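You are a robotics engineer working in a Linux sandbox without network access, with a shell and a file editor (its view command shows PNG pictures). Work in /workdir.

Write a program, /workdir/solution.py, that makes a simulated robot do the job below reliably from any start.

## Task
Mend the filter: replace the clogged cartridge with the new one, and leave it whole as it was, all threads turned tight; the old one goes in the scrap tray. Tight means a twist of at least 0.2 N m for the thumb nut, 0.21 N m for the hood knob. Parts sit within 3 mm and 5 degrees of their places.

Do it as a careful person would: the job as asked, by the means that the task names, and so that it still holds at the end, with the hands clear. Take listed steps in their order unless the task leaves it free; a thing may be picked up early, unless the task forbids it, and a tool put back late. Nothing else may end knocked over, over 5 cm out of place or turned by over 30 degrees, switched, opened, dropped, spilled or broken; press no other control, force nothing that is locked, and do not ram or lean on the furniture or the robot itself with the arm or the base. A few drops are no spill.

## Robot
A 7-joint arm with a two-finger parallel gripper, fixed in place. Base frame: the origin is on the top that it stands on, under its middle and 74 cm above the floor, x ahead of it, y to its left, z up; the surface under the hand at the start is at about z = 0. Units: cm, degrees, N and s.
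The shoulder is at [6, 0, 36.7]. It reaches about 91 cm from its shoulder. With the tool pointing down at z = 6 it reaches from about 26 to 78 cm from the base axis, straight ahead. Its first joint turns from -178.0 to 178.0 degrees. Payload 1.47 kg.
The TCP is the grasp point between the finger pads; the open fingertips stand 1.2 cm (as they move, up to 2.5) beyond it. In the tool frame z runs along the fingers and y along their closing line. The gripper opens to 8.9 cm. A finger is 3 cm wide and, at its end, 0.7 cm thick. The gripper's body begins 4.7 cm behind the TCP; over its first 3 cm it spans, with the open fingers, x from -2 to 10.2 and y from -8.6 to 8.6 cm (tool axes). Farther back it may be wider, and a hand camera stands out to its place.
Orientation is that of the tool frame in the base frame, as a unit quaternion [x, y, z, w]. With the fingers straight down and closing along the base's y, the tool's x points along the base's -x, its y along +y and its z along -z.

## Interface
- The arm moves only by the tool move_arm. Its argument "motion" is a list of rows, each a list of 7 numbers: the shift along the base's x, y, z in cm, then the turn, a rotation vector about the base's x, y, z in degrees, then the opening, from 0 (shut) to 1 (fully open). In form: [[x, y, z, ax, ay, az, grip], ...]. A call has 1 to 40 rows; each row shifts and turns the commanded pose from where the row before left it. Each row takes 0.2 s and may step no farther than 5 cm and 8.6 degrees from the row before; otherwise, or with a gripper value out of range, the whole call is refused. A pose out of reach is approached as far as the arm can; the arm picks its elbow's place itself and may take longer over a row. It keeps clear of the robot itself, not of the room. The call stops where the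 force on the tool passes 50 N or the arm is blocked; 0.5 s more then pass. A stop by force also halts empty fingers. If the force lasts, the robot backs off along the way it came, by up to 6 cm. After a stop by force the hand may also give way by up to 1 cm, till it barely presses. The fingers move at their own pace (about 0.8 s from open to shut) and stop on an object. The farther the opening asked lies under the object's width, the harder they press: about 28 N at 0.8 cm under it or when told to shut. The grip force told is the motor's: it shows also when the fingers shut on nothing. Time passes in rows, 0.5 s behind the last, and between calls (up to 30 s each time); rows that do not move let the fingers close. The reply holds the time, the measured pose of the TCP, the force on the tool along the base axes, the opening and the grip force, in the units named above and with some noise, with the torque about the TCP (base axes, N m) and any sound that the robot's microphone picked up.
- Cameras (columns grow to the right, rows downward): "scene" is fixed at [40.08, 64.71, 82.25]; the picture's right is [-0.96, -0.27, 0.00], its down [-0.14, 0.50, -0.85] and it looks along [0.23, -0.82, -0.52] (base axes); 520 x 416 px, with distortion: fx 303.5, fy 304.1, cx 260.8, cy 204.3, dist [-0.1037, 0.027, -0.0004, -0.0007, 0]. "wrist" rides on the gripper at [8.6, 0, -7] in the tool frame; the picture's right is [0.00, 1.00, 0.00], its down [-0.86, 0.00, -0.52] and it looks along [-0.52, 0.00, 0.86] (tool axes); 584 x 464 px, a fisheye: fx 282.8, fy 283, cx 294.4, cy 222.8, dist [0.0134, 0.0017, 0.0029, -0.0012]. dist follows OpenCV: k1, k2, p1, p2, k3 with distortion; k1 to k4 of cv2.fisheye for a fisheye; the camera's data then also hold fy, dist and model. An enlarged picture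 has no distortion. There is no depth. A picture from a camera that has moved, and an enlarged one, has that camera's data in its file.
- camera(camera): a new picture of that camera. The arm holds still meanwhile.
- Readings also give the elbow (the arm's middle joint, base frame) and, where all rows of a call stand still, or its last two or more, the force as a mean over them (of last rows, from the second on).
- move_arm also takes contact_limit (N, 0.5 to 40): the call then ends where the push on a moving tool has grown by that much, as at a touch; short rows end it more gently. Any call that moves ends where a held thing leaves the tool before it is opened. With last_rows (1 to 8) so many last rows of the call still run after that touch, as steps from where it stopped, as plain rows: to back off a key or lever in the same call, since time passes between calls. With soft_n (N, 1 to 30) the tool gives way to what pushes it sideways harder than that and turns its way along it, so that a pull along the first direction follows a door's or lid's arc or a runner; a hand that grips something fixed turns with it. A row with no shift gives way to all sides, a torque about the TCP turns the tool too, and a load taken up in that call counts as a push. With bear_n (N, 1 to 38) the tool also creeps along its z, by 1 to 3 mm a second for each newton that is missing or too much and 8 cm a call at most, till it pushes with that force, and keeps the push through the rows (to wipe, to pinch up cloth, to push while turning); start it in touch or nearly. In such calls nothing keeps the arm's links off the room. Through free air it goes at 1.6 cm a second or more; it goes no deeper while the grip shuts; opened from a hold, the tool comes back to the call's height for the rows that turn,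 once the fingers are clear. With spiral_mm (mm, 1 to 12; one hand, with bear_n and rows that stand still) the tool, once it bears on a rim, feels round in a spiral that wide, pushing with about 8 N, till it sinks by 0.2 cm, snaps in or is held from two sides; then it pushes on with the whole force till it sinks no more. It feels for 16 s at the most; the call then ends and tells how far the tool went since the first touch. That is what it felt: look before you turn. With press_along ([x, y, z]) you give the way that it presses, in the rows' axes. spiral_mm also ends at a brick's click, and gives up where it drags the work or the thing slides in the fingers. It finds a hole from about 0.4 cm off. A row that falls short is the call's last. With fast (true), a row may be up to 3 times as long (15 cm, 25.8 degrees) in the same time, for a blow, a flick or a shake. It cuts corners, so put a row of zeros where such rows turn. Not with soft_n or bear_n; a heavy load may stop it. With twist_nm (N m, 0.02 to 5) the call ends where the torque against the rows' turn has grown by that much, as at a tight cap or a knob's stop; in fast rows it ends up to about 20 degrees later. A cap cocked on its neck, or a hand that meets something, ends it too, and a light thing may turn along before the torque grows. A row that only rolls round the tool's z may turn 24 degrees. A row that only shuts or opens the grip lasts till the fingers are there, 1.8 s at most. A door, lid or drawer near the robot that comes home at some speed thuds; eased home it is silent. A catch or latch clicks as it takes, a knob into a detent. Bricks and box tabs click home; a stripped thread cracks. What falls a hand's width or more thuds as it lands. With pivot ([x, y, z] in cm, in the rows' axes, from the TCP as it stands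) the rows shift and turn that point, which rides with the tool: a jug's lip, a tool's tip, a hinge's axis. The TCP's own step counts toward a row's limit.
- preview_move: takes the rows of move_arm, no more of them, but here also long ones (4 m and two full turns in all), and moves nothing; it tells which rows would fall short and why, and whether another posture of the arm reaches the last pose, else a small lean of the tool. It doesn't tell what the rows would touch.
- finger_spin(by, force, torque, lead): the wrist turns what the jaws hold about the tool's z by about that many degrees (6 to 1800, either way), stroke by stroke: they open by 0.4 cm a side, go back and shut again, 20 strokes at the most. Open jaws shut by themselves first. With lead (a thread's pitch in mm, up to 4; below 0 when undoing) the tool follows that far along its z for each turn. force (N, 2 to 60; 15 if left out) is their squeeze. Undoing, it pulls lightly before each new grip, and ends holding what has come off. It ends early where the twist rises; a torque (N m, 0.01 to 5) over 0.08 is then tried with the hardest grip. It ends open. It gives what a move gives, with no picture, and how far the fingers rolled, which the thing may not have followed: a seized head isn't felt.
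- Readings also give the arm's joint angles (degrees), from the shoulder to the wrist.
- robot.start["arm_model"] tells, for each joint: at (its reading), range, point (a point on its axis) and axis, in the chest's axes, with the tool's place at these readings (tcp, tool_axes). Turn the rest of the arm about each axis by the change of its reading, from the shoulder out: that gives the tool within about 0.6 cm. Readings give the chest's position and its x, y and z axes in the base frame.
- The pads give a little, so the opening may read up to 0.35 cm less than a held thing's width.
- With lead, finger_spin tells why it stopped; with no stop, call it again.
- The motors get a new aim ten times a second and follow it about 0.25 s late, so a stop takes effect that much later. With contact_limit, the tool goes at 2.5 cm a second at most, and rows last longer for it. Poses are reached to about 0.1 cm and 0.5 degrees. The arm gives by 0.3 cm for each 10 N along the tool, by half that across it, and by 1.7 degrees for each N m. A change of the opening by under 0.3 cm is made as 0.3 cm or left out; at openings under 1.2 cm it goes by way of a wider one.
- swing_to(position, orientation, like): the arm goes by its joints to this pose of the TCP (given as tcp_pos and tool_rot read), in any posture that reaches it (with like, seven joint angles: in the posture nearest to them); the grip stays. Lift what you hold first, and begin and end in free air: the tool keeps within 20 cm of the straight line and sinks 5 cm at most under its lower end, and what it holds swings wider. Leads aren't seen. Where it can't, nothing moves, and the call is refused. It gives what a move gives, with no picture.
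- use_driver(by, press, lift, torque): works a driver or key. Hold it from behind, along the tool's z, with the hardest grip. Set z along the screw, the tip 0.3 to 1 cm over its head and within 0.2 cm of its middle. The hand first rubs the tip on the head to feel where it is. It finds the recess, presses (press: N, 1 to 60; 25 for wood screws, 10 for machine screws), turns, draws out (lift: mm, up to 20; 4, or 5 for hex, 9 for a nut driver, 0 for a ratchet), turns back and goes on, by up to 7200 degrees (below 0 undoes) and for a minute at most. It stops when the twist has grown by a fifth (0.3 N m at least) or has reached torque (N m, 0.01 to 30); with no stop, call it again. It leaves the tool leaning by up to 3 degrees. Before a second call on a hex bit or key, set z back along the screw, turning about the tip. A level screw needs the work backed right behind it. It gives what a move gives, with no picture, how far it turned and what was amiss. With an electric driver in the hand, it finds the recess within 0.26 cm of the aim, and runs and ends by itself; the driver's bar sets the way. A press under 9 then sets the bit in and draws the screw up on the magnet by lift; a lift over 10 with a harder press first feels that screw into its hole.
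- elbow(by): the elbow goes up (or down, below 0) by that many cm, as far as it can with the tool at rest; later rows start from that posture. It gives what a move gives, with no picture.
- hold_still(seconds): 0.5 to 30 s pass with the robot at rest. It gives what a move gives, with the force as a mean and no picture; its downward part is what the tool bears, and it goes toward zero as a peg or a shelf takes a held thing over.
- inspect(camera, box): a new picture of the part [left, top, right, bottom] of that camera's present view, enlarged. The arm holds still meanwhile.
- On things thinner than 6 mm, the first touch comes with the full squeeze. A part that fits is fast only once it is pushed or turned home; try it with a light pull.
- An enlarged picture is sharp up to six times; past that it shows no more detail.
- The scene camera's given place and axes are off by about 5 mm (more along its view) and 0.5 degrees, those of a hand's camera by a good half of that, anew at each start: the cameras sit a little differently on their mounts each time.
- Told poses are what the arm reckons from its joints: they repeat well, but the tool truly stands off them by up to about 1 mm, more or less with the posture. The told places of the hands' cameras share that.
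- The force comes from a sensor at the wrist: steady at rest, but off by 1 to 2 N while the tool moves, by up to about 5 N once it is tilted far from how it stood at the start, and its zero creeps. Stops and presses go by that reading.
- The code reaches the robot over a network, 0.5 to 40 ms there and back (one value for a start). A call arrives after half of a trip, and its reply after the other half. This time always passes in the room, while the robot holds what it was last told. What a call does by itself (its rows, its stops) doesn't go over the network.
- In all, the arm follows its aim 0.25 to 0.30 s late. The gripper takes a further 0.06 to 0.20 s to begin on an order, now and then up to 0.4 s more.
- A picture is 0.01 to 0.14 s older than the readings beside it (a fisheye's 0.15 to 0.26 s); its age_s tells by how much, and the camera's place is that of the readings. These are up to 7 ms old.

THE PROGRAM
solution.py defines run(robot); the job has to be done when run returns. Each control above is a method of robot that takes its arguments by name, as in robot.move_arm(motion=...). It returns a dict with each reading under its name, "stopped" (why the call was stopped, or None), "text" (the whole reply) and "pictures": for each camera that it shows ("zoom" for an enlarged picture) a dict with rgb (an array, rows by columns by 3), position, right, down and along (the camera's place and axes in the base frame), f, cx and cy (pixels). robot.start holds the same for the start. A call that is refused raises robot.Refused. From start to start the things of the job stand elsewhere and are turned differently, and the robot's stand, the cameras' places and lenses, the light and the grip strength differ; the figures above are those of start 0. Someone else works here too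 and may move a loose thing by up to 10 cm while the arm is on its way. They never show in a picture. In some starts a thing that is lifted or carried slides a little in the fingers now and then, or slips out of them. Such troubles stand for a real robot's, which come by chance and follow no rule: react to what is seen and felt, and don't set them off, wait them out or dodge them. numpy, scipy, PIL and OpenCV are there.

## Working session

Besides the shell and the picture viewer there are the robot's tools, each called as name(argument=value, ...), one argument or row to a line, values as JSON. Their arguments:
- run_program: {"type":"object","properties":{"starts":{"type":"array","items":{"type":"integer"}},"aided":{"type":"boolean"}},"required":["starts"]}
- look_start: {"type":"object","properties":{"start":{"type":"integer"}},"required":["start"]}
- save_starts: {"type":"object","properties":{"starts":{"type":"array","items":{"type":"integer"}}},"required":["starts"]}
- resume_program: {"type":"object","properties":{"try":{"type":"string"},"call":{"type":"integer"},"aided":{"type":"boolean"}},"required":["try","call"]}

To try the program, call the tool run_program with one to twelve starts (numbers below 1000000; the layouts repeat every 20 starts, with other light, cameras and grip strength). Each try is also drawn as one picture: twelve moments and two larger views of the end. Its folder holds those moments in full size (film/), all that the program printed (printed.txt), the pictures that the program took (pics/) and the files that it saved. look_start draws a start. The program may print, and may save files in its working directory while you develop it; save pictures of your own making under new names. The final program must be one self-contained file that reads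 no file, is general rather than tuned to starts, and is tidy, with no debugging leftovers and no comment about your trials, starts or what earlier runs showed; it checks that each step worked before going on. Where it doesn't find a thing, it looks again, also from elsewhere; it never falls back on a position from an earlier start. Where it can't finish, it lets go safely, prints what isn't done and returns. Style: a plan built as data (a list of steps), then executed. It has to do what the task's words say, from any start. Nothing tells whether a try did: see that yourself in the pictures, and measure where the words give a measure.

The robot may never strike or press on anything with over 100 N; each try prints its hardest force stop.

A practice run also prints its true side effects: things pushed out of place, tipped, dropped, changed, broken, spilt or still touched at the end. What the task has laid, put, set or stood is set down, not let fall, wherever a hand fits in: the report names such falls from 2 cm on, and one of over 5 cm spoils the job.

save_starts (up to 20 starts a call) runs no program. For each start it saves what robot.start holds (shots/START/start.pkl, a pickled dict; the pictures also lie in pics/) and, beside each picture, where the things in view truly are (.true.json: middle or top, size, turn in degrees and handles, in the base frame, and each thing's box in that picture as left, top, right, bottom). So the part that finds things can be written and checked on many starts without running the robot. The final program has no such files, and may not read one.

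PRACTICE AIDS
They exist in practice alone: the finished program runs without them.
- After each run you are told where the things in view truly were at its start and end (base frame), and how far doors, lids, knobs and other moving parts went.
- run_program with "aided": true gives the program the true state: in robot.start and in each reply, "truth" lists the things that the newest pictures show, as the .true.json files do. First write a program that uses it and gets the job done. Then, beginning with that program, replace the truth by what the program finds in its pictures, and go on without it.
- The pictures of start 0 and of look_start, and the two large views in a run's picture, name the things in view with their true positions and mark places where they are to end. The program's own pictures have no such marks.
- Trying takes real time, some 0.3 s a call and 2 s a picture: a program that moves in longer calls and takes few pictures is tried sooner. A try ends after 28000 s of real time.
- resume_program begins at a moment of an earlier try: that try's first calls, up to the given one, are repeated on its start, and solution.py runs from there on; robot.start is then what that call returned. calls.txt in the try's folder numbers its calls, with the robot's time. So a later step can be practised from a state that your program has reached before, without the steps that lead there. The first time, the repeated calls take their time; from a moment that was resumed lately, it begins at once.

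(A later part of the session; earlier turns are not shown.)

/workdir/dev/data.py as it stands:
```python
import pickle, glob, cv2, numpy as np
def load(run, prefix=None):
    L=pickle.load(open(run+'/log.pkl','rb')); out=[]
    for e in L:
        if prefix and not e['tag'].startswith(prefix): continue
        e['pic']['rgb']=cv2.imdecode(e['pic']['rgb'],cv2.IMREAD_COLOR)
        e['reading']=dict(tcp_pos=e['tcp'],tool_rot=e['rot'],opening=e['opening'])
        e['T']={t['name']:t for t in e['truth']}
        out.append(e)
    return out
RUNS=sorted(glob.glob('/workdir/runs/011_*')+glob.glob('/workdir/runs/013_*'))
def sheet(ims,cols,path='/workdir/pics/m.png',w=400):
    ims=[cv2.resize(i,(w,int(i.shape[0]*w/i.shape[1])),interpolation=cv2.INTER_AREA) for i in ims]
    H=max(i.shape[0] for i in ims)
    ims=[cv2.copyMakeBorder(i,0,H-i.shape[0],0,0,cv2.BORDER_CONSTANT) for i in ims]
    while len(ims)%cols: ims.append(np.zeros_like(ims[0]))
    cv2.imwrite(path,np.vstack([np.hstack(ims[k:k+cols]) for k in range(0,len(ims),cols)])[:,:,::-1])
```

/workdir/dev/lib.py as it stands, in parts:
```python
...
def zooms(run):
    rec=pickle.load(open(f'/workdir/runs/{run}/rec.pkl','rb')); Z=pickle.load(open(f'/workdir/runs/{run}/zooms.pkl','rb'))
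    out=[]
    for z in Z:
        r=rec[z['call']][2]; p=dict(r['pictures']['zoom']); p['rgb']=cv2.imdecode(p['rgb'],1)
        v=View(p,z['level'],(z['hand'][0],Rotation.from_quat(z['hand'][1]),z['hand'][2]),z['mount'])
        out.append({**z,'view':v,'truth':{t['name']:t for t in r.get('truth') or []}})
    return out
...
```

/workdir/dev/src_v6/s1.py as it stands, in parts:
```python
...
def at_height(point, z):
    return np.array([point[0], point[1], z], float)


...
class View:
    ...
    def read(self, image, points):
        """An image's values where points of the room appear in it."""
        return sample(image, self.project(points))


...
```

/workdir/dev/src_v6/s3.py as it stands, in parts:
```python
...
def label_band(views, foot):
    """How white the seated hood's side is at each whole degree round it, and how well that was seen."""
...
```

```bash
cd /workdir; cat dev/lib.py | head -40; cat > dev/lb.py <<'E'
exec(open('dev/lib.py').read())
import sys
run=sys.argv[1]
Z=[z for z in zooms(run) if z['who']=='label_view']
rows=[];plots=[]
for k in range(0,min(len(Z),9),3):
    vs=[z['view'] for z in Z[k:k+3]]
    w,wt=label_band(vs,at_height(Z[k]['axis'],3.0))
    im=np.full((300,360,3),255,np.uint8)
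    for a in range(360): im[int(140-w[a]*130):142,a]=(0,0,0); im[int(295-wt[a]*200):296,a]=(0,0,255)
    rows.append(np.hstack([cv2.resize(v.rgb,(300,300),interpolation=cv2.INTER_AREA) for v in vs]+[im]))
cv2.imwrite('/tmp/a.png',np.vstack(rows)[...,::-1])
E
python3 dev/lb.py 044_start144
```

```text
import glob
for _f in sorted(glob.glob('/workdir/src/s*.py')): exec(compile(open(_f).read(),_f,'exec'))
exec(open('/workdir/dev/data.py').read())
MOUNTS=pickle.load(open('/workdir/dev/mounts.pkl','rb'))
def mk(e,run): return View(e['pic'],0.0,(np.array(e['tcp']),Rotation.from_quat(e['rot']),e['opening']),MOUNTS[run][:6])
def zooms(run):
    rec=pickle.load(open(f'/workdir/runs/{run}/rec.pkl','rb')); Z=pickle.load(open(f'/workdir/runs/{run}/zooms.pkl','rb'))
    out=[]
    for z in Z:
        r=rec[z['call']][2]; p=dict(r['pictures']['zoom']); p['rgb']=cv2.imdecode(p['rgb'],1)
        v=View(p,z['level'],(z['hand'][0],Rotation.from_quat(z['hand'][1]),z['hand'][2]),z['mount'])
        out.append({**z,'view':v,'truth':{t['name']:t for t in r.get('truth') or []}})
    return out
PARTS={p.name:p for p in (KNOB,HOOD,NUT,DISC,OLD,NEW)}
def draw(v,poses,size=400):
    im=np.ascontiguousarray(v.rgb.copy())
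    for pose,c in zip(poses,[(255,0,0),(0,255,0),(255,255,0),(0,255,255)]):
        for u in v.project(outline(pose,v,0.12)[0]): cv2.circle(im,(int(round(u[0])),int(round(u[1]))),1,c,-1)
    return cv2.resize(im,(size,size),interpolation=cv2.INTER_AREA)
def bench_of(run,upto=10**9):
    rec=pickle.load(open(f'/workdir/runs/{run}/rec.pkl','rb')); Z=pickle.load(open(f'/workdir/runs/{run}/zooms.pkl','rb'))
    z=[z for z in Z if z['axis'] is not None][0]; b=Bench(z['axis']); views=[]
    for n,(name,k,r) in enumerate(rec[:upto]):
        if isinstance(r,dict) and 'tcp_pos' in r: last=r
        if name=='camera' and n!=1:
            p=dict(r['pictures'][k['camera']]); p['rgb']=cv2.imdecode(p['rgb'],1)
            v=View(p,z['level']) if k['camera']=='scene' else View(p,z['level'],(np.array(last['tcp_pos'])-z['level']*UP,Rotation.from_quat(last['tool_rot']),last['opening']),z['mount'])
            b.note(v); views.append(v)
    b.tray=tray_outline(views[1:4],b.axis)
    return b,views
def pairs(run):
    """pairs of close views taken for one recognise call, with the last known truth"""
    Z=zooms(run); T={}; out=[]
    for a,b in zip(Z,Z[1:]):
        T.update(a['truth'])
        if a['who']==b['who']=='close_view' and a['part']==b['part'] and np.allclose(a['point'],b['point']) and abs(wrap(bearing(a['view'].tool.apply([1,0,0]))-bearing(b['view'].tool.apply([1,0,0]))))>70:
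            out.append((PARTS[a['part']],a['point'],[a['view'],b['view']],{**T,**b['truth']}.get(a['part']),a['tone']))
    return out
```

View /tmp/a.png

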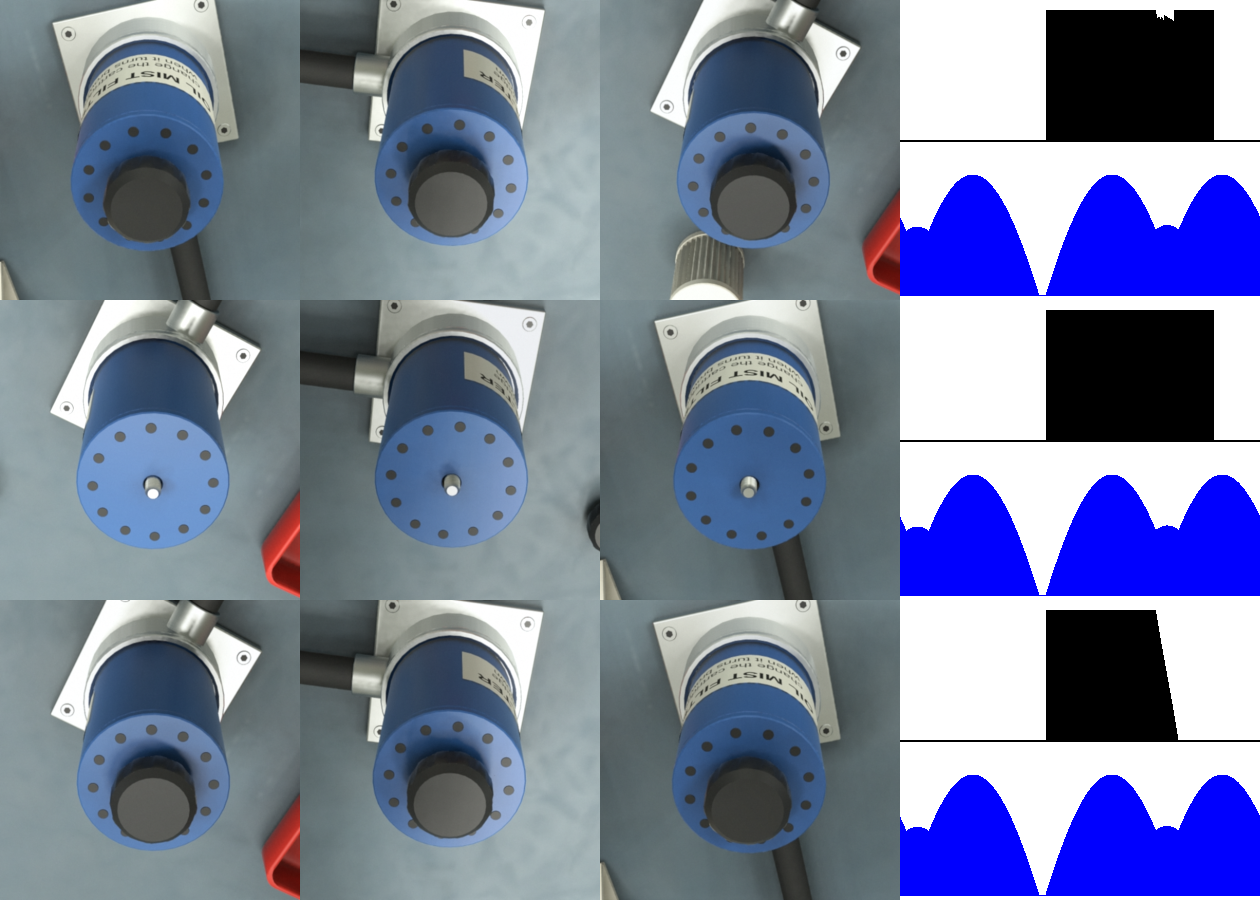

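```bash
cd /workdir; wc -l src/*.py; grep -n "def " src/*.py
```

```text
   85 src/s0.py
  172 src/s1.py
  117 src/s2.py
  321 src/s3.py
   57 src/s4.py
  191 src/s5.py
  230 src/s6.py
  665 src/s7.py
 1838 total
src/s0.py:31:    def radius(self):
src/s0.py:35:    def size(self):
src/s0.py:39:    def overlap(self):
src/s0.py:44:    def carry(self):
src/s1.py:3:def unit(v):
src/s1.py:7:def towards(degrees):
src/s1.py:13:def bearing(v):
src/s1.py:17:def wrap(degrees, period=360):
src/s1.py:21:def at_height(point, z):
src/s1.py:25:def apart(a, b):
src/s1.py:30:def within_reach(point):
src/s1.py:37:def lean(axis):
src/s1.py:41:def square_to(axis):
src/s1.py:47:def crossing(eyes, points):
src/s1.py:54:def level_grid(middle, reach, step):
src/s1.py:59:def tool_turn(heading, pitch=0.0):
src/s1.py:64:def finger_reach(opening):
src/s1.py:74:    def __init__(self, picture, level=0.0, hand=None, mount=None):
src/s1.py:83:    def set_mount(self, mount):
src/s1.py:91:    def project(self, points):
src/s1.py:105:    def rays(self, pixels):
src/s1.py:116:    def on_plane(self, pixels, point, normal=UP):
src/s1.py:122:    def scale(self, point):
src/s1.py:126:    def inside(self, pixels, margin=1):
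src/s1.py:134:    def hidden(self, points):
src/s1.py:155:    def shows(self, points):
src/s1.py:158:    def read(self, image, points):
src/s1.py:163:def sample(image, pixels):
src/s2.py:3:def tones(view, blur=0.8):
src/s2.py:10:def bench_points(view, middle):
src/s2.py:16:def bench_tones(view, middle, blur=0.8):
src/s2.py:24:def likeness(image, tone):
src/s2.py:32:def bare_bench(view, middle):
src/s2.py:45:def hood_guesses(views):
src/s2.py:68:def colour_spots(views, part, middle, plausible):
src/s2.py:76:    def between(values, inner, outer):
src/s2.py:98:def tray_outline(views, middle):
src/s3.py:11:    def standing(cls, part, foot):
src/s3.py:15:    def foot(self):
src/s3.py:19:    def top(self):
src/s3.py:23:    def waist(self):
src/s3.py:29:    def upright(self):
src/s3.py:33:    def flipped(self):
src/s3.py:37:    def sag(self):
src/s3.py:41:    def extent(self, direction):
src/s3.py:47:    def same_as(self, other):
src/s3.py:50:    def moved(self, shift, turn=(0, 0, 0), pivot=None):
src/s3.py:56:def outline(pose, view, spacing=0.2):
src/s3.py:64:    def circle(radius, z, limit):
src/s3.py:94:    def __init__(self, view, blur=1.5):
src/s3.py:100:    def across(self, pixels, normal):
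src/s3.py:107:    def slide(self, pose, shifts):
src/s3.py:116:    def nearest(self, pose, width):
src/s3.py:132:def snap(pose, edges, shifts, turns=()):
src/s3.py:143:        def misses(amounts):
src/s3.py:157:def fit_shifted(pose, view, directions, reach, turns=()):
src/s3.py:165:def recognise(part, guess, views, ground):
src/s3.py:170:    def best_of(poses, reach, step, count):
src/s3.py:178:    def match(pose, pictures):
src/s3.py:181:    def length(pose):
src/s3.py:184:    def rating(pose):
src/s3.py:208:def vents(view, top, normal=UP, reach=2.0):
src/s3.py:244:def fit_vents(pose, view, shifts, turns=(), reach=1.0):
src/s3.py:254:    def misses(amounts):
src/s3.py:265:def calibrate(sightings, guess):
src/s3.py:269:    def misses(x):
src/s3.py:285:def label_band(views, foot):
src/s3.py:298:def label_turn(before, after, turn):
src/s3.py:300:    def mismatch(candidate):
src/s3.py:307:def has_colour(view, pose, bench):
src/s4.py:3:def hand_points(opening):
src/s4.py:13:def hand_sag(pitch, opening):
src/s4.py:18:def arm_line(tcp, tool):
src/s4.py:32:    def __init__(self, middle):
src/s4.py:38:    def carve(self, view):
src/s4.py:44:    def free(self, voxels):
src/s4.py:48:    def gaps(self, points):
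src/s5.py:6:    def __init__(self, robot):
src/s5.py:15:    def tcp(self):
src/s5.py:19:    def tool(self):
src/s5.py:23:    def twist(self):
src/s5.py:26:    def set_level(self, rise):
src/s5.py:31:    def swing(self, to, heading):
src/s5.py:45:    def relax(self, limit=50):
src/s5.py:54:    def rows(self, to, heading, pitch, step):
src/s5.py:64:    def motion(self, rows):
src/s5.py:67:    def send(self, rows, **limits):
src/s5.py:76:    def goal(self, to, heading, pitch):
src/s5.py:81:    def move(self, to=None, heading=None, pitch=None, gap=None, step=3.5, rest=0, **limits):
src/s5.py:97:    def take_over(self, near_heading):
src/s5.py:105:    def check_load(self):
src/s5.py:111:    def go(self, to=None, heading=None, pitch=None, gap=None, step=3.5, rest=0):
src/s5.py:124:    def reaches(self, to, heading, pitch):
src/s5.py:131:    def rise(self, z):
src/s5.py:140:    def bear(self, force, spiral=None):
src/s5.py:146:    def grip(self, width, hard=False):
src/s5.py:151:    def clasp(self, width):
src/s5.py:157:    def release(self, gap):
src/s5.py:161:    def release_moving(self, gap, shift):
src/s5.py:169:    def wait(self, seconds):
src/s5.py:172:    def view(self, picture):
src/s5.py:175:    def look(self):
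src/s5.py:178:    def look_from_afar(self):
src/s5.py:181:    def zoom(self, point, radius):
src/s6.py:14:    def opening(self):
src/s6.py:17:    def likeness(self, other):
src/s6.py:22:def headings(place):
src/s6.py:27:def kept_clear(tcp, pose, heading, pitch, width):
src/s6.py:34:def turning_grasps(pose):
src/s6.py:46:def moving_grasps(pose):
src/s6.py:60:def righting_grasps(pose):
src/s6.py:66:def grasps(pose):
src/s6.py:79:    def __init__(self, axis):
src/s6.py:86:    def note(self, view):
src/s6.py:92:    def unmap_known(self):
src/s6.py:97:    def on_rod(self, pose):
src/s6.py:100:    def tray_margin(self, points):
src/s6.py:106:    def in_tray(self, part):
src/s6.py:110:    def floor(self, point):
src/s6.py:113:    def gaps(self, points, skip):
src/s6.py:127:    def crowding(self, tcp, heading, opening, skip, pitch=0.0):
src/s6.py:138:    def screening(self, middle, heading, part):
src/s6.py:143:    def best_heading(self, tcp, opening, part, liked):
src/s6.py:149:    def viewing_heading(self, middle, part, liked, avoided):
src/s6.py:156:    def cramp(self, grasp, part):
src/s6.py:159:    def ranked_grasps(self, pose, liked, failed):
src/s6.py:165:    def supports(self, pose):
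src/s6.py:170:    def free_spots(self, part, view, near, far):
src/s6.py:188:    def parking(self, part, view, liked):
src/s6.py:197:    def tilted_places(self, held, view, height, pitch, opening):
src/s6.py:214:    def headroom(self, points):
src/s6.py:218:    def plausible(self, part, points, tried):
src/s7.py:6:    def __init__(self, robot):
src/s7.py:13:    def axis(self):
src/s7.py:17:    def azimuth(self):
src/s7.py:22:    def find_filter(self):
src/s7.py:38:    def hood_below(self, guess):
src/s7.py:47:    def measure_filter(self, top):
src/s7.py:70:    def circle(self, middle):
src/s7.py:81:    def overview(self):
src/s7.py:86:    def label_view(self):
src/s7.py:89:    def survey(self):
src/s7.py:97:    def surroundings(self, middle):
src/s7.py:106:    def find_tray(self, views):
src/s7.py:116:    def travel(self, to, heading, gap=None):
src/s7.py:132:    def over_filter(self, z, heading=None, gap=None):
src/s7.py:138:    def hover(self, place, heading, opening):
src/s7.py:146:    def close_view(self, part, middle, heading, lowest=0.0):
src/s7.py:153:    def seen_standing(self, part, guess):
src/s7.py:166:    def seen_anyhow(self, part, guess, lowest=0.0):
src/s7.py:186:    def right_way_round(self, pose):
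src/s7.py:204:    def seen_on_rod(self, part):
src/s7.py:217:    def search(self, part, near, views=None):
src/s7.py:232:    def locate(self, part):
src/s7.py:244:    def recover(self, part):
src/s7.py:260:    def reach_for(self, part, grasp, hard=False):
src/s7.py:278:    def grip_on_rod(self, part, heading, hard=False):
src/s7.py:290:    def wind_back(self, part, heading, hard=False):
src/s7.py:299:    def unscrew(self, part):
src/s7.py:315:    def fetch(self, part, heading):
src/s7.py:344:    def turn_over(self, pose, grasp):
src/s7.py:369:    def let_settle(self, part, grasp):
src/s7.py:384:    def set_down(self, part, foot, heading):
src/s7.py:402:    def lookouts(self):
src/s7.py:408:    def choose_parking(self, part):
src/s7.py:415:    def park(self, part, choice):
src/s7.py:422:    def take_off(self, part):
src/s7.py:438:    def tray_spot(self):
src/s7.py:446:    def scrap(self, part):
src/s7.py:477:    def in_hand(self, part):
src/s7.py:498:    def lower_onto_rod(self, part, heading):
src/s7.py:510:    def work_down(self, part, offset, depth):
src/s7.py:521:    def put_on(self, part):
src/s7.py:550:    def screw_on(self, part):
src/s7.py:563:    def tighten(self, part):
src/s7.py:578:    def hood_error(self, error=None):
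src/s7.py:591:    def align_hood(self, error=None):
src/s7.py:604:    def check_hood(self):
src/s7.py:619:    def withdraw(self):
src/s7.py:652:def run(robot):
```

```bash
cd /workdir; cat dev/lb.py; cat dev/lib.py; cat dev/mk.sh; cat dev/ed.py; cat dev/tail.py
```

```text
exec(open('dev/lib.py').read())
import sys
run=sys.argv[1]
Z=[z for z in zooms(run) if z['who']=='label_view']
rows=[];plots=[]
for k in range(0,min(len(Z),9),3):
    vs=[z['view'] for z in Z[k:k+3]]
    w,wt=label_band(vs,at_height(Z[k]['axis'],3.0))
    im=np.full((300,360,3),255,np.uint8)
    for a in range(360): im[int(140-w[a]*130):142,a]=(0,0,0); im[int(295-wt[a]*200):296,a]=(0,0,255)
    rows.append(np.hstack([cv2.resize(v.rgb,(300,300),interpolation=cv2.INTER_AREA) for v in vs]+[im]))
cv2.imwrite('/tmp/a.png',np.vstack(rows)[...,::-1])
import glob
for _f in sorted(glob.glob('/workdir/src/s*.py')): exec(compile(open(_f).read(),_f,'exec'))
exec(open('/workdir/dev/data.py').read())
MOUNTS=pickle.load(open('/workdir/dev/mounts.pkl','rb'))
def mk(e,run): return View(e['pic'],0.0,(np.array(e['tcp']),Rotation.from_quat(e['rot']),e['opening']),MOUNTS[run][:6])
def zooms(run):
    rec=pickle.load(open(f'/workdir/runs/{run}/rec.pkl','rb')); Z=pickle.load(open(f'/workdir/runs/{run}/zooms.pkl','rb'))
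    out=[]
    for z in Z:
        r=rec[z['call']][2]; p=dict(r['pictures']['zoom']); p['rgb']=cv2.imdecode(p['rgb'],1)
        v=View(p,z['level'],(z['hand'][0],Rotation.from_quat(z['hand'][1]),z['hand'][2]),z['mount'])
        out.append({**z,'view':v,'truth':{t['name']:t for t in r.get('truth') or []}})
    return out
PARTS={p.name:p for p in (KNOB,HOOD,NUT,DISC,OLD,NEW)}
def draw(v,poses,size=400):
    im=np.ascontiguousarray(v.rgb.copy())
    for pose,c in zip(poses,[(255,0,0),(0,255,0),(255,255,0),(0,255,255)]):
        for u in v.project(outline(pose,v,0.12)[0]): cv2.circle(im,(int(round(u[0])),int(round(u[1]))),1,c,-1)
    return cv2.resize(im,(size,size),interpolation=cv2.INTER_AREA)
def bench_of(run,upto=10**9):
    rec=pickle.load(open(f'/workdir/runs/{run}/rec.pkl','rb')); Z=pickle.load(open(f'/workdir/runs/{run}/zooms.pkl','rb'))
    z=[z for z in Z if z['axis'] is not None][0]; b=Bench(z['axis']); views=[]
    for n,(name,k,r) in enumerate(rec[:upto]):
        if isinstance(r,dict) and 'tcp_pos' in r: last=r
        if name=='camera' and n!=1:
            p=dict(r['pictures'][k['camera']]); p['rgb']=cv2.imdecode(p['rgb'],1)
            v=View(p,z['level']) if k['camera']=='scene' else View(p,z['level'],(np.array(last['tcp_pos'])-z['level']*UP,Rotation.from_quat(last['tool_rot']),last['opening']),z['mount'])
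            b.note(v); views.append(v)
    b.tray=tray_outline(views[1:4],b.axis)
    return b,views
def pairs(run):
    """pairs of close views taken for one recognise call, with the last known truth"""
    Z=zooms(run); T={}; out=[]
    for a,b in zip(Z,Z[1:]):
        T.update(a['truth'])
        if a['who']==b['who']=='close_view' and a['part']==b['part'] and np.allclose(a['point'],b['point']) and abs(wrap(bearing(a['view'].tool.apply([1,0,0]))-bearing(b['view'].tool.apply([1,0,0]))))>70:
            out.append((PARTS[a['part']],a['point'],[a['view'],b['view']],{**T,**b['truth']}.get(a['part']),a['tone']))
    return out
#!/bin/bash
cd /workdir; cat src/s*.py "$@" > solution.py; python3 -m pyflakes solution.py 2>/dev/null | head; python3 -c "import ast;ast.parse(open('solution.py').read())"
def sub(f,a,b):
    f='/workdir/src/'+f; s=open(f).read(); assert s.count(a)==1,(f,a,s.count(a)); open(f,'w').write(s.replace(a,b))
def between(f,a,b,new):
    f='/workdir/src/'+f; s=open(f).read(); assert s.count(a)==1,(f,a,s.count(a)); i=s.index(a); j=s.index(b,i) if b else len(s); open(f,'w').write(s[:i]+new+s[j:])

# ======== dev tail
import pickle as _pk, builtins as _b, traceback as _tb, time as _t
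np.set_printoptions(suppress=True)
_f=open('dbg.txt','w'); _REC=[]
def dbg(*a): _b.print(*a,file=_f,flush=True)
def print(*a):
    dbg('##',*a)
    if not str(a[0]).startswith('Done'): _b.print(*a)
def _pack(r):
    r=dict(r)
    if r.get('pictures'): r['pictures']={k:{**p,'rgb':cv2.imencode('.png',p['rgb'])[1]} for k,p in r['pictures'].items()}
    return r
def _fmt(x):
    if isinstance(x,Pose): return '%s@%s lean %.0f/%.0f'%(x.part.name[-6:],np.round(x.foot,2),lean(x.axis),bearing(x.axis))
    if isinstance(x,Grasp): return 'grasp %s h%.0f w%.1f p%.0f turn%.0f'%(np.round(x.tcp,1),x.heading,x.width,x.pitch,x.turn)
    if isinstance(x,Part): return x.name
    if isinstance(x,np.ndarray): return str(np.round(x,2)) if x.size<8 else 'arr'
    if isinstance(x,(float,np.floating)): return '%.2f'%x
    if isinstance(x,(tuple,list)): return '('+', '.join(map(_fmt,x))+')'
    if isinstance(x,(View,Edges,Job,Arm,Bench)) or callable(x): return '.'
    return str(x)[:60]
_depth=[0]
def _trace(fn):
    def g(*a,**k):
        dbg('  '*_depth[0]+'>',fn.__name__,*[_fmt(x) for x in a if _fmt(x)!='.']); _depth[0]+=1
        try: r=fn(*a,**k)
        finally: _depth[0]-=1
        if r is not None: dbg('  '*_depth[0]+'<',fn.__name__,_fmt(r))
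        return r
    g.__name__=fn.__name__
    return g
def _brief(fn):
    def g(*a,**k):
        r=fn(*a,**k); dbg('  '*_depth[0]+'=',fn.__name__,_fmt(r)); return r
    return g
for _n in 'fit_shifted recognise fit_vents calibrate colour_spots tray_outline has_colour label_turn hood_guesses'.split(): globals()[_n]=_brief(globals()[_n])
Bench.parking=_brief(Bench.parking)
for _n,_v in list(vars(Job).items()):
    if callable(_v) and _n not in ('__init__','circle','overview','label_view','surroundings','lookouts','travel','over_filter','wind_back'): setattr(Job,_n,_trace(_v))
class _Rob:
    def __init__(s,r): s._r=r; s.start=r.start; s.Refused=r.Refused; _REC.append(('start',{},_pack(r.start))); s.n=0
    def __getattr__(s,name):
        fn=getattr(s._r,name)
        def call(**k):
            s.n+=1
            try: r=fn(**k)
            except s.Refused as e: _REC.append((name,k,str(e))); dbg('REFUSED',name,e); raise
            _REC.append((name,k,_pack(r)))
            if name in ('move_arm','swing_to'):
                x=Rotation.from_quat(r['tool_rot']).apply([1,0,0])
                heard=[l for l in r['text'].split('\n') if 'heard' in l or 'short' in l]
                dbg('  '*_depth[0]+'.',s.n,'t%.0f'%r['clock'],r['tcp_pos'],'h%.0f p%.1f'%(bearing(x),90-lean(x)),'F',r['wrist_force'],'Tz',r['wrist_torque'][2],'o',r['opening'],r['finger_force'],*[f'{a}={b}' for a,b in k.items() if a not in('motion','position','orientation','like')],(r['stopped'] or '')[:50],*[h[:80] for h in heard])
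            elif name=='preview_move': dbg('  '*_depth[0]+'.',s.n,name,r['text'][:90])
            elif name!='hold_still': dbg('  '*_depth[0]+'.',s.n,name)
            if r.get('truth') and r.get('pictures'):
                for t in r['truth']:
                    if 'tilt' in t and t['name']!='leaflet':
                        key=(t['centre'],t['tilt'])
                        if _T.get(t['name'])!=key: dbg('  '*_depth[0]+'   TRUTH',t['name'],t['centre'],'yaw',t['yaw'],'tilt',t['tilt'])
                        _T[t['name']]=key
            return r
        return call
_T={}; _V=[]
_zoom=Arm.zoom
def _z(self,point,radius):
    import sys
    v=_zoom(self,point,radius); fr=sys._getframe(1); who=fr.f_code.co_name; job=fr.f_locals.get('self'); part=fr.f_locals.get('part')
    _V.append(dict(who=who,part=part and part.name,call=len(_REC)-1,level=self.level,mount=self.mount,hand=(v.tcp,v.tool.as_quat(),v.opening),point=point,axis=job.bench.axis if getattr(job,'bench',None) else None,tone=job.bench.tone if getattr(job,'bench',None) else None))
    return v
Arm.zoom=_z
_run=run
def run(robot):
    rob=_Rob(robot)
    try: _run(rob)
    except Exception: _b.print(_tb.format_exc()[-900:]); dbg(_tb.format_exc())
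    finally: _pk.dump(_REC,open('rec.pkl','wb')); _pk.dump(_V,open('zooms.pkl','wb'))
```

```bash
cd /workdir; cat src/s0.py src/s1.py src/s2.py
```

```text
"""Replaces the clogged cartridge of an oil mist filter.

Lengths are in cm and angles in degrees. Places are in the base frame, with z counted from the bench.
A heading is the compass angle of the tool's x, the side that carries the hand camera.
"""
from dataclasses import dataclass
from itertools import product

import cv2
import numpy as np
from scipy import ndimage
from scipy.optimize import least_squares
from scipy.spatial.transform import Rotation


@dataclass(frozen=True)
class Part:
    """A round part. Heights are counted from its foot."""
    name: str
    tone: tuple         # lightness, warmth and greenness against the bench
    height: float
    drums: tuple        # radius, from, to
    rings: tuple        # radius, height: further circles on the top or bottom face
    width: float        # where the fingers hold it
    hold: float         # height of the TCP while they do
    seat: float         # height of its foot in the whole filter
    pitch: float = 0.0  # of its thread
    tight: float = 0.0  # N m

    @property
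    def radius(self):
        return max(drum[0] for drum in self.drums)

    @property
    def size(self):
        return max(self.radius, self.height / 2)

    @property
    def overlap(self):
        """How far it can slide down before it leaves the fingers."""
        return self.drums[-1][2] + finger_reach(self.width) - self.hold

    @property
    def carry(self):
        """The height of the TCP at which it clears the rod, even if it has slid."""
        return ROD_TOP + 0.3 + self.hold + self.overlap


KNOB = Part("hood knob", (-0.65, 0.17, 0.0), 1.9, ((0.9, 0, 0.6), (1.58, 0.6, 1.6)),
            ((1.33, 1.9), (0.4, 0)), 3.2, 2.9, 12.1, 0.1, 0.21)
HOOD = Part("filter hood", (-0.25, -0.68, -0.02), 9.1, ((2.9, 0, 9.0),),
            ((0.37, 9.1), (2.9, 8.62), (2.7, 0)), 5.8, 8.5, 3.0)
NUT = Part("thumb nut", (-0.15, 1.15, 0.29), 1.4, ((0.87, 0, 0.4), (1.28, 0.4, 1.4)),
           ((0.44, 1.4), (0.5, 0)), 2.6, 2.8, 9.9, 0.125, 0.2)
DISC = Part("clamp disc", (0.5, 0.15, 0.0), 1.4, ((2.0, 0, 0.3), (1.2, 0.3, 1.4)),
            ((0.445, 1.4), (0.52, 0)), 2.4, 2.95, 8.5)
OLD = Part("clogged cartridge", (-0.5, 0.9, 0.03), 5.5, ((2.0, 0, 5.5),),
           ((0.84, 5.5), (0.84, 0)), 4.0, 6.0, 3.0)
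NEW = Part("new cartridge", (0.6, 0.23, 0.0), 5.5, OLD.drums, OLD.rings, 4.0, 6.0, 3.0)

TRAY_TONE = (-0.75, 1.35, -0.46)
TRAY_FLOOR, TRAY_RIM = 0.4, 3.0
ROD_TOP = 12.9
HOOD_TOP = HOOD.seat + HOOD.height
VENT_RING = 2.31
FULL_OPENING = 8.9
OVER_ROD = ROD_TOP + 1.2
TRAVEL, SURVEY = 21.0, 32.0  # heights of the TCP
HOVER = 7.0               # from a part's top up to the TCP, for a close look
REACH = (26.5, 77.0)      # from the base's axis, with the fingers down near the bench
BASE, SHOULDER = np.zeros(3), np.array([6.0, 0.0, 36.7])
HAND_LENGTH, WRIST_OFFSET = 24.7, 7.6
STRETCH = 63.4            # from the shoulder to the wrist at most, so that the elbow stays bent
UP = np.array([0.0, 0.0, 1.0])
LEVEL = np.eye(3)[:2]


class Trouble(Exception):
    """A step that cannot be finished."""


class Slipped(Exception):
    """The held part has left the fingers."""


# ---------------------------------------------------------------- geometry

def unit(v):
    return v / np.maximum(np.linalg.norm(v, axis=-1, keepdims=True), 1e-9)


def towards(degrees):
    """The level unit vector of a compass angle."""
    a = np.radians(degrees)
    return np.stack([np.cos(a), np.sin(a), np.zeros_like(a)], axis=-1)


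def bearing(v):
    return float(np.degrees(np.arctan2(v[1], v[0])))


def wrap(degrees, period=360):
    return (degrees + period / 2) % period - period / 2


def at_height(point, z):
    return np.array([point[0], point[1], z], float)


def apart(a, b):
    """The level distance between points."""
    return np.linalg.norm(np.asarray(a)[..., :2] - np.asarray(b)[..., :2], axis=-1)


def within_reach(point):
    """The nearest place at a point's height that the hand reaches with the fingers down."""
    level = towards(bearing(point)) * max(apart(point, BASE), REACH[0]) - at_height(SHOULDER, 0)
    farthest = WRIST_OFFSET + np.sqrt(STRETCH ** 2 - (point[2] + HAND_LENGTH - SHOULDER[2]) ** 2)
    return at_height(SHOULDER + level * min(farthest / np.linalg.norm(level), 1), point[2])


def lean(axis):
    return float(np.degrees(np.arccos(np.clip(axis[2], -1, 1))))


def square_to(axis):
    """Where the level x and y point once the upright is tipped over to an axis."""
    hinge = towards(bearing(axis) + 90)
    return Rotation.from_rotvec(hinge * lean(axis), degrees=True).apply(LEVEL)


def crossing(eyes, points):
    """The point nearest to the lines of sight from eyes through points, and by how much they miss it."""
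    blind = [np.eye(3) - np.outer(ray, ray) for ray in unit(np.subtract(points, eyes))]
    point = np.linalg.solve(sum(blind), sum(each @ eye for each, eye in zip(blind, eyes)))
    return point, sum(np.linalg.norm(each @ (point - eye)) for each, eye in zip(blind, eyes))


def level_grid(middle, reach, step):
    ticks = np.arange(-reach, reach + step / 2, step)
    return middle + np.stack(np.meshgrid(ticks, ticks, [0.0], indexing="ij"), axis=-1)[:, :, 0]


def tool_turn(heading, pitch=0.0):
    """The tool's orientation: fingers down at pitch 0, the camera's side raised by a pitch above 0."""
    return Rotation.from_euler("ZYX", [heading, -pitch, 180], degrees=True)


def finger_reach(opening):
    """How far the fingertips stand beyond the TCP."""
    return float(np.interp(opening, [0, 1.8, 3.0, 4.5, 6.3, 8.9], [2.5, 2.53, 2.49, 2.37, 2.05, 1.24]))


# ---------------------------------------------------------------- pictures

class View:
    """A picture with its camera model and, for the hand camera, the hand's state."""

    def __init__(self, picture, level=0.0, hand=None, mount=None):
        self.picture, self.level, self.rgb = picture, level, picture["rgb"]
        self.focal = np.array([picture["f"], picture.get("fy", picture["f"])])
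        self.centre = np.array([picture["cx"], picture["cy"]])
        self.dist = np.array(picture.get("dist", np.zeros(5)), float)
        self.fisheye = picture.get("model") == "fisheye"
        self.tcp, self.tool, self.opening = hand or (None, None, None)
        self.set_mount(mount)

    def set_mount(self, mount):
        """Corrects the camera's told pose by a shift and a turn in the tool's axes."""
        self.pos = np.array(self.picture["position"], float) - self.level * UP
        self.axes = np.array([self.picture[k] for k in ("right", "down", "along")], float)
        if mount is not None:
            self.pos = self.pos + self.tool.apply(mount[:3])
            self.axes = Rotation.from_rotvec(self.tool.apply(mount[3:])).apply(self.axes)

    def project(self, points):
        local = (np.asarray(points, float) - self.pos) @ self.axes.T
        xy, depth, k = local[..., :2], local[..., 2:], self.dist
        if self.fisheye:
            off = np.maximum(np.linalg.norm(xy, axis=-1, keepdims=True), 1e-9)
            angle = np.minimum(np.arctan2(off, depth), 1.6)
            xy = xy / off * angle * np.polyval([k[3], k[2], k[1], k[0], 1], angle ** 2)
        else:
            xy = xy / np.maximum(depth, 1e-3)
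            if k.any():
                r2 = np.minimum((xy ** 2).sum(axis=-1, keepdims=True), 1.5)
                xy = xy * np.polyval([k[4], k[1], k[0], 1], r2)
        return xy * self.focal + self.centre

    def rays(self, pixels):
        xy = (np.asarray(pixels, float) - self.centre) / self.focal
        k = self.dist
        bend = [k[3], k[2], k[1], k[0], 1] if self.fisheye else [k[4], k[1], k[0], 1]
        seen = np.maximum(np.linalg.norm(xy, axis=-1, keepdims=True), 1e-9)
        true = seen
        for _ in range(8):
            true = seen / np.polyval(bend, true ** 2)
        angle = true if self.fisheye else np.arctan(true)
        return np.concatenate([xy / seen * np.sin(angle), np.cos(angle)], axis=-1) @ self.axes

    def on_plane(self, pixels, point, normal=UP):
        rays = self.rays(pixels)
        slope = rays @ normal
        slope = np.where(np.abs(slope) < 1e-6, 1e-6, slope)
        return self.pos + rays * (np.dot(point - self.pos, normal) / slope)[..., None]

    def scale(self, point):
        """Pixels to the centimetre at a point."""
        return self.focal[0] / np.linalg.norm(point - self.pos)

    def inside(self, pixels, margin=1):
        h, w = self.rgb.shape[:2]
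        u, v = pixels[..., 0], pixels[..., 1]
        within = (u >= margin) & (u <= w - 1 - margin) & (v >= margin) & (v <= h - 1 - margin)
        if self.fisheye:
            within &= np.linalg.norm(pixels - self.centre, axis=-1) < 0.49 * w
        return within

    def hidden(self, points):
        """Which points the fingers or the gripper's body hide from the hand camera."""
        hidden = np.zeros(points.shape[:-1], bool)
        if self.tool is None:
            return hidden
        to_tool = self.tool.as_matrix()
        eye = (self.pos - self.tcp) @ to_tool
        span = (points - self.pos) @ to_tool
        span = np.where(np.abs(span) < 1e-9, 1e-9, span)
        half, tip = self.opening / 2, finger_reach(self.opening)
        blocks = [([-2.5, -7.5, -12], [2.6, 7.5, -4.3])]
        for side in (-1, 1):
            for wide, outer, end in ((1.6, 1.3, tip + 0.1), (1.6, 2.6, tip - 2.6), (1.8, 4.5, tip - 4.8)):
                y0, y1 = sorted((side * (half + 0.1), side * (half + outer)))
                blocks.append(([-wide, y0, -6], [wide, y1, end]))
        for low, high in blocks:
            a, b = (np.array(low) - eye) / span, (np.array(high) - eye) / span
            enter, leave = np.minimum(a, b).max(axis=-1), np.maximum(a, b).min(axis=-1)
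            hidden |= (enter < leave) & (enter < 1) & (leave > 0)
        return hidden

    def shows(self, points):
        return self.inside(self.project(points), 3) & ~self.hidden(points)

    def read(self, image, points):
        """An image's values where points of the room appear in it."""
        return sample(image, self.project(points))


def sample(image, pixels):
    """An image's values at any array of pixel positions."""
    flat = np.asarray(pixels, np.float32).reshape(-1, 2)
    rows = -(-len(flat) // 1024)
    padded = np.zeros((rows * 1024, 2), np.float32)
    padded[:len(flat)] = np.clip(flat, -1e4, 1e4)
    out = cv2.remap(image, padded.reshape(rows, 1024, 2), None, cv2.INTER_LINEAR, borderMode=cv2.BORDER_REPLICATE)
    return out.reshape(rows * 1024, -1)[:len(flat)].reshape(np.shape(pixels)[:-1] + image.shape[2:])


# ---------------------------------------------------------------- colours

def tones(view, blur=0.8):
    """Lightness, warmth and greenness of each pixel, as logarithms."""
    smooth = cv2.GaussianBlur(view.rgb.astype(np.float32), (0, 0), blur)
    r, g, b = np.moveaxis(np.log(smooth + 8), -1, 0)
    return np.dstack([(r + g + b) / 3, r - b, g - (r + b) / 2])


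def bench_points(view, middle):
    """Points round a place that a view shows; most of them are bare bench."""
    points = level_grid(at_height(middle, 0), 16, 1).reshape(-1, 3)
    return points[view.shows(points)]


def bench_tones(view, middle, blur=0.8):
    """The tones of a picture against those of the bench, which takes out light and colour cast."""
    image, points = tones(view, blur), bench_points(view, middle)
    if len(points) < 50:
        return image - np.median(image.reshape(-1, 3), axis=0)
    return image - np.median(view.read(image, points), axis=0)


def likeness(image, tone):
    """From 0 to 1, how well each pixel has the tone."""
    tone = np.array(tone, np.float32)
    coloured = abs(tone[1]) > 0.5
    spread = np.array([0.9, 0.4, 0.16] if coloured else [0.4, 0.17, 0.09], np.float32)
    return np.exp(-0.5 * (((image - tone) / spread) ** 2).sum(axis=-1) ** 2)


def bare_bench(view, middle):
    """The mask of the bare bench: the smooth area of its colour that spreads round a place."""
    image = bench_tones(view, middle, 1.2)
    slope = np.hypot(*(cv2.Sobel(image[..., 0], cv2.CV_32F, *d, ksize=1) for d in ((1, 0), (0, 1)))) / 2
    plain = (slope < 0.03) & (np.abs(image) < [1.0, 0.25, 0.08]).all(axis=-1) & (image[..., 0] < 0.55)
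    plain = ndimage.binary_opening(plain, iterations=3)
    labels, count = ndimage.label(plain)
    u, v = np.round(view.project(bench_points(view, middle))).astype(int).T
    hits = np.bincount(labels[v, u], minlength=count + 1)
    hits[0] = 0
    return (hits > max(0.06 * len(u), 20))[labels]


def hood_guesses(views):
    """Places where the pictures show a blue patch of the hood's size, the likeliest first."""
    bluish = []
    for view in views:
        image = tones(view)
        bluish.append(np.clip((np.median(image[..., 1]) - image[..., 1] - 0.45) / 0.4, 0, 1).astype(np.float32))
    places = level_grid(np.array([10.0, 0, 0]), 70, 1)
    workable = (np.abs(apart(places, BASE) - 52) < 26) & (places[..., 0] > -20)
    places = places[workable][:, None]
    ring = towards(np.arange(0, 360, 45.0))
    body = places + np.concatenate([2.2 * ring + HOOD_TOP * UP, 1.5 * ring + (HOOD_TOP - 2) * UP])
    votes, voters = 0, 0
    for view, blue in zip(views, bluish):
        seen = view.shows(body)
        votes = votes + (view.read(blue, body) * seen).mean(axis=1)
        voters = voters + seen.mean(axis=1)
    score, guesses = votes / (voters + 0.5), []
    while score.max() > 0.1 and len(guesses) < 3:
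        guesses.append(at_height(places[score.argmax(), 0], HOOD_TOP))
        score = score * (apart(places[:, 0], guesses[-1]) > 7)
    return guesses


def colour_spots(views, part, middle, plausible):
    """Where several views agree on a patch of the part's colour and size, the likeliest first.

    plausible(points) rates from 0 to 1 where the part's middle can be at all."""
    step, size = 0.5, part.size
    levels = np.arange(min(part.radius, part.height / 2), 15, 1.0)
    places = level_grid(at_height(middle, 0), 32, step) + levels[:, None, None, None] * UP

    def between(values, inner, outer):
        distance = apart(level_grid(np.zeros(3), np.ceil(outer), step), np.zeros(3))
        kernel = ((distance >= inner) & (distance <= outer)).astype(np.float32)
        return np.array([cv2.filter2D(layer, -1, kernel / kernel.sum()) for layer in values])

    scores = []
    for view in views:
        image, pixels = bench_tones(view, middle), view.project(places)
        seen = view.shows(places).astype(np.float32)
        match = sample(likeness(image, part.tone), pixels) * seen
        ground = sample(np.maximum(bare_bench(view, middle), likeness(image, TRAY_TONE)), pixels) * seen
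        alone = between(ground, size + 1, size + 4) / (between(seen, size + 1, size + 4) + 0.05)
        scores.append((between(match, 0, part.radius) - between(match, size + 1, size + 2.5)) * (0.4 + 0.6 * alone))
    ranked = np.sort(np.clip(scores, 0, 1), axis=0)[::-1]
    score = np.tensordot([0.3, 0.5, 0.2][:len(views)], ranked[:3], 1) * plausible(places)
    spots = []
    while score.max() > 0.05 and len(spots) < 3:
        spots.append(places[np.unravel_index(score.argmax(), score.shape)])
        score = score * (apart(places, spots[-1]) > size + 1.5)
    return spots


def tray_outline(views, middle):
    """The tray's middle, half sizes and compass angle, or None."""
    places = level_grid(at_height(middle, TRAY_RIM / 2), 40, 0.25)
    red, seen = 0, 0
    for view in views:
        shown = view.shows(places)
        red = red + shown * view.read(likeness(bench_tones(view, middle), TRAY_TONE), places)
        seen = seen + shown
    mask = ndimage.binary_fill_holes(ndimage.binary_closing(red > 0.35 * np.maximum(seen, 1), iterations=2))
    labels, count = ndimage.label(ndimage.binary_opening(mask, iterations=2))
    if count == 0:
        return None
    largest = labels == 1 + np.bincount(labels.ravel())[1:].argmax()
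    (x, y), size, angle = cv2.minAreaRect(places[largest][:, :2].astype(np.float32))
    whole = (seen[ndimage.binary_dilation(largest, iterations=3)] > 0).mean() > 0.98
    if not whole or min(size) < 8 or max(size) > 17:
        return None
    return np.array([x, y, 0.0]), np.array(size) / 2, angle
```

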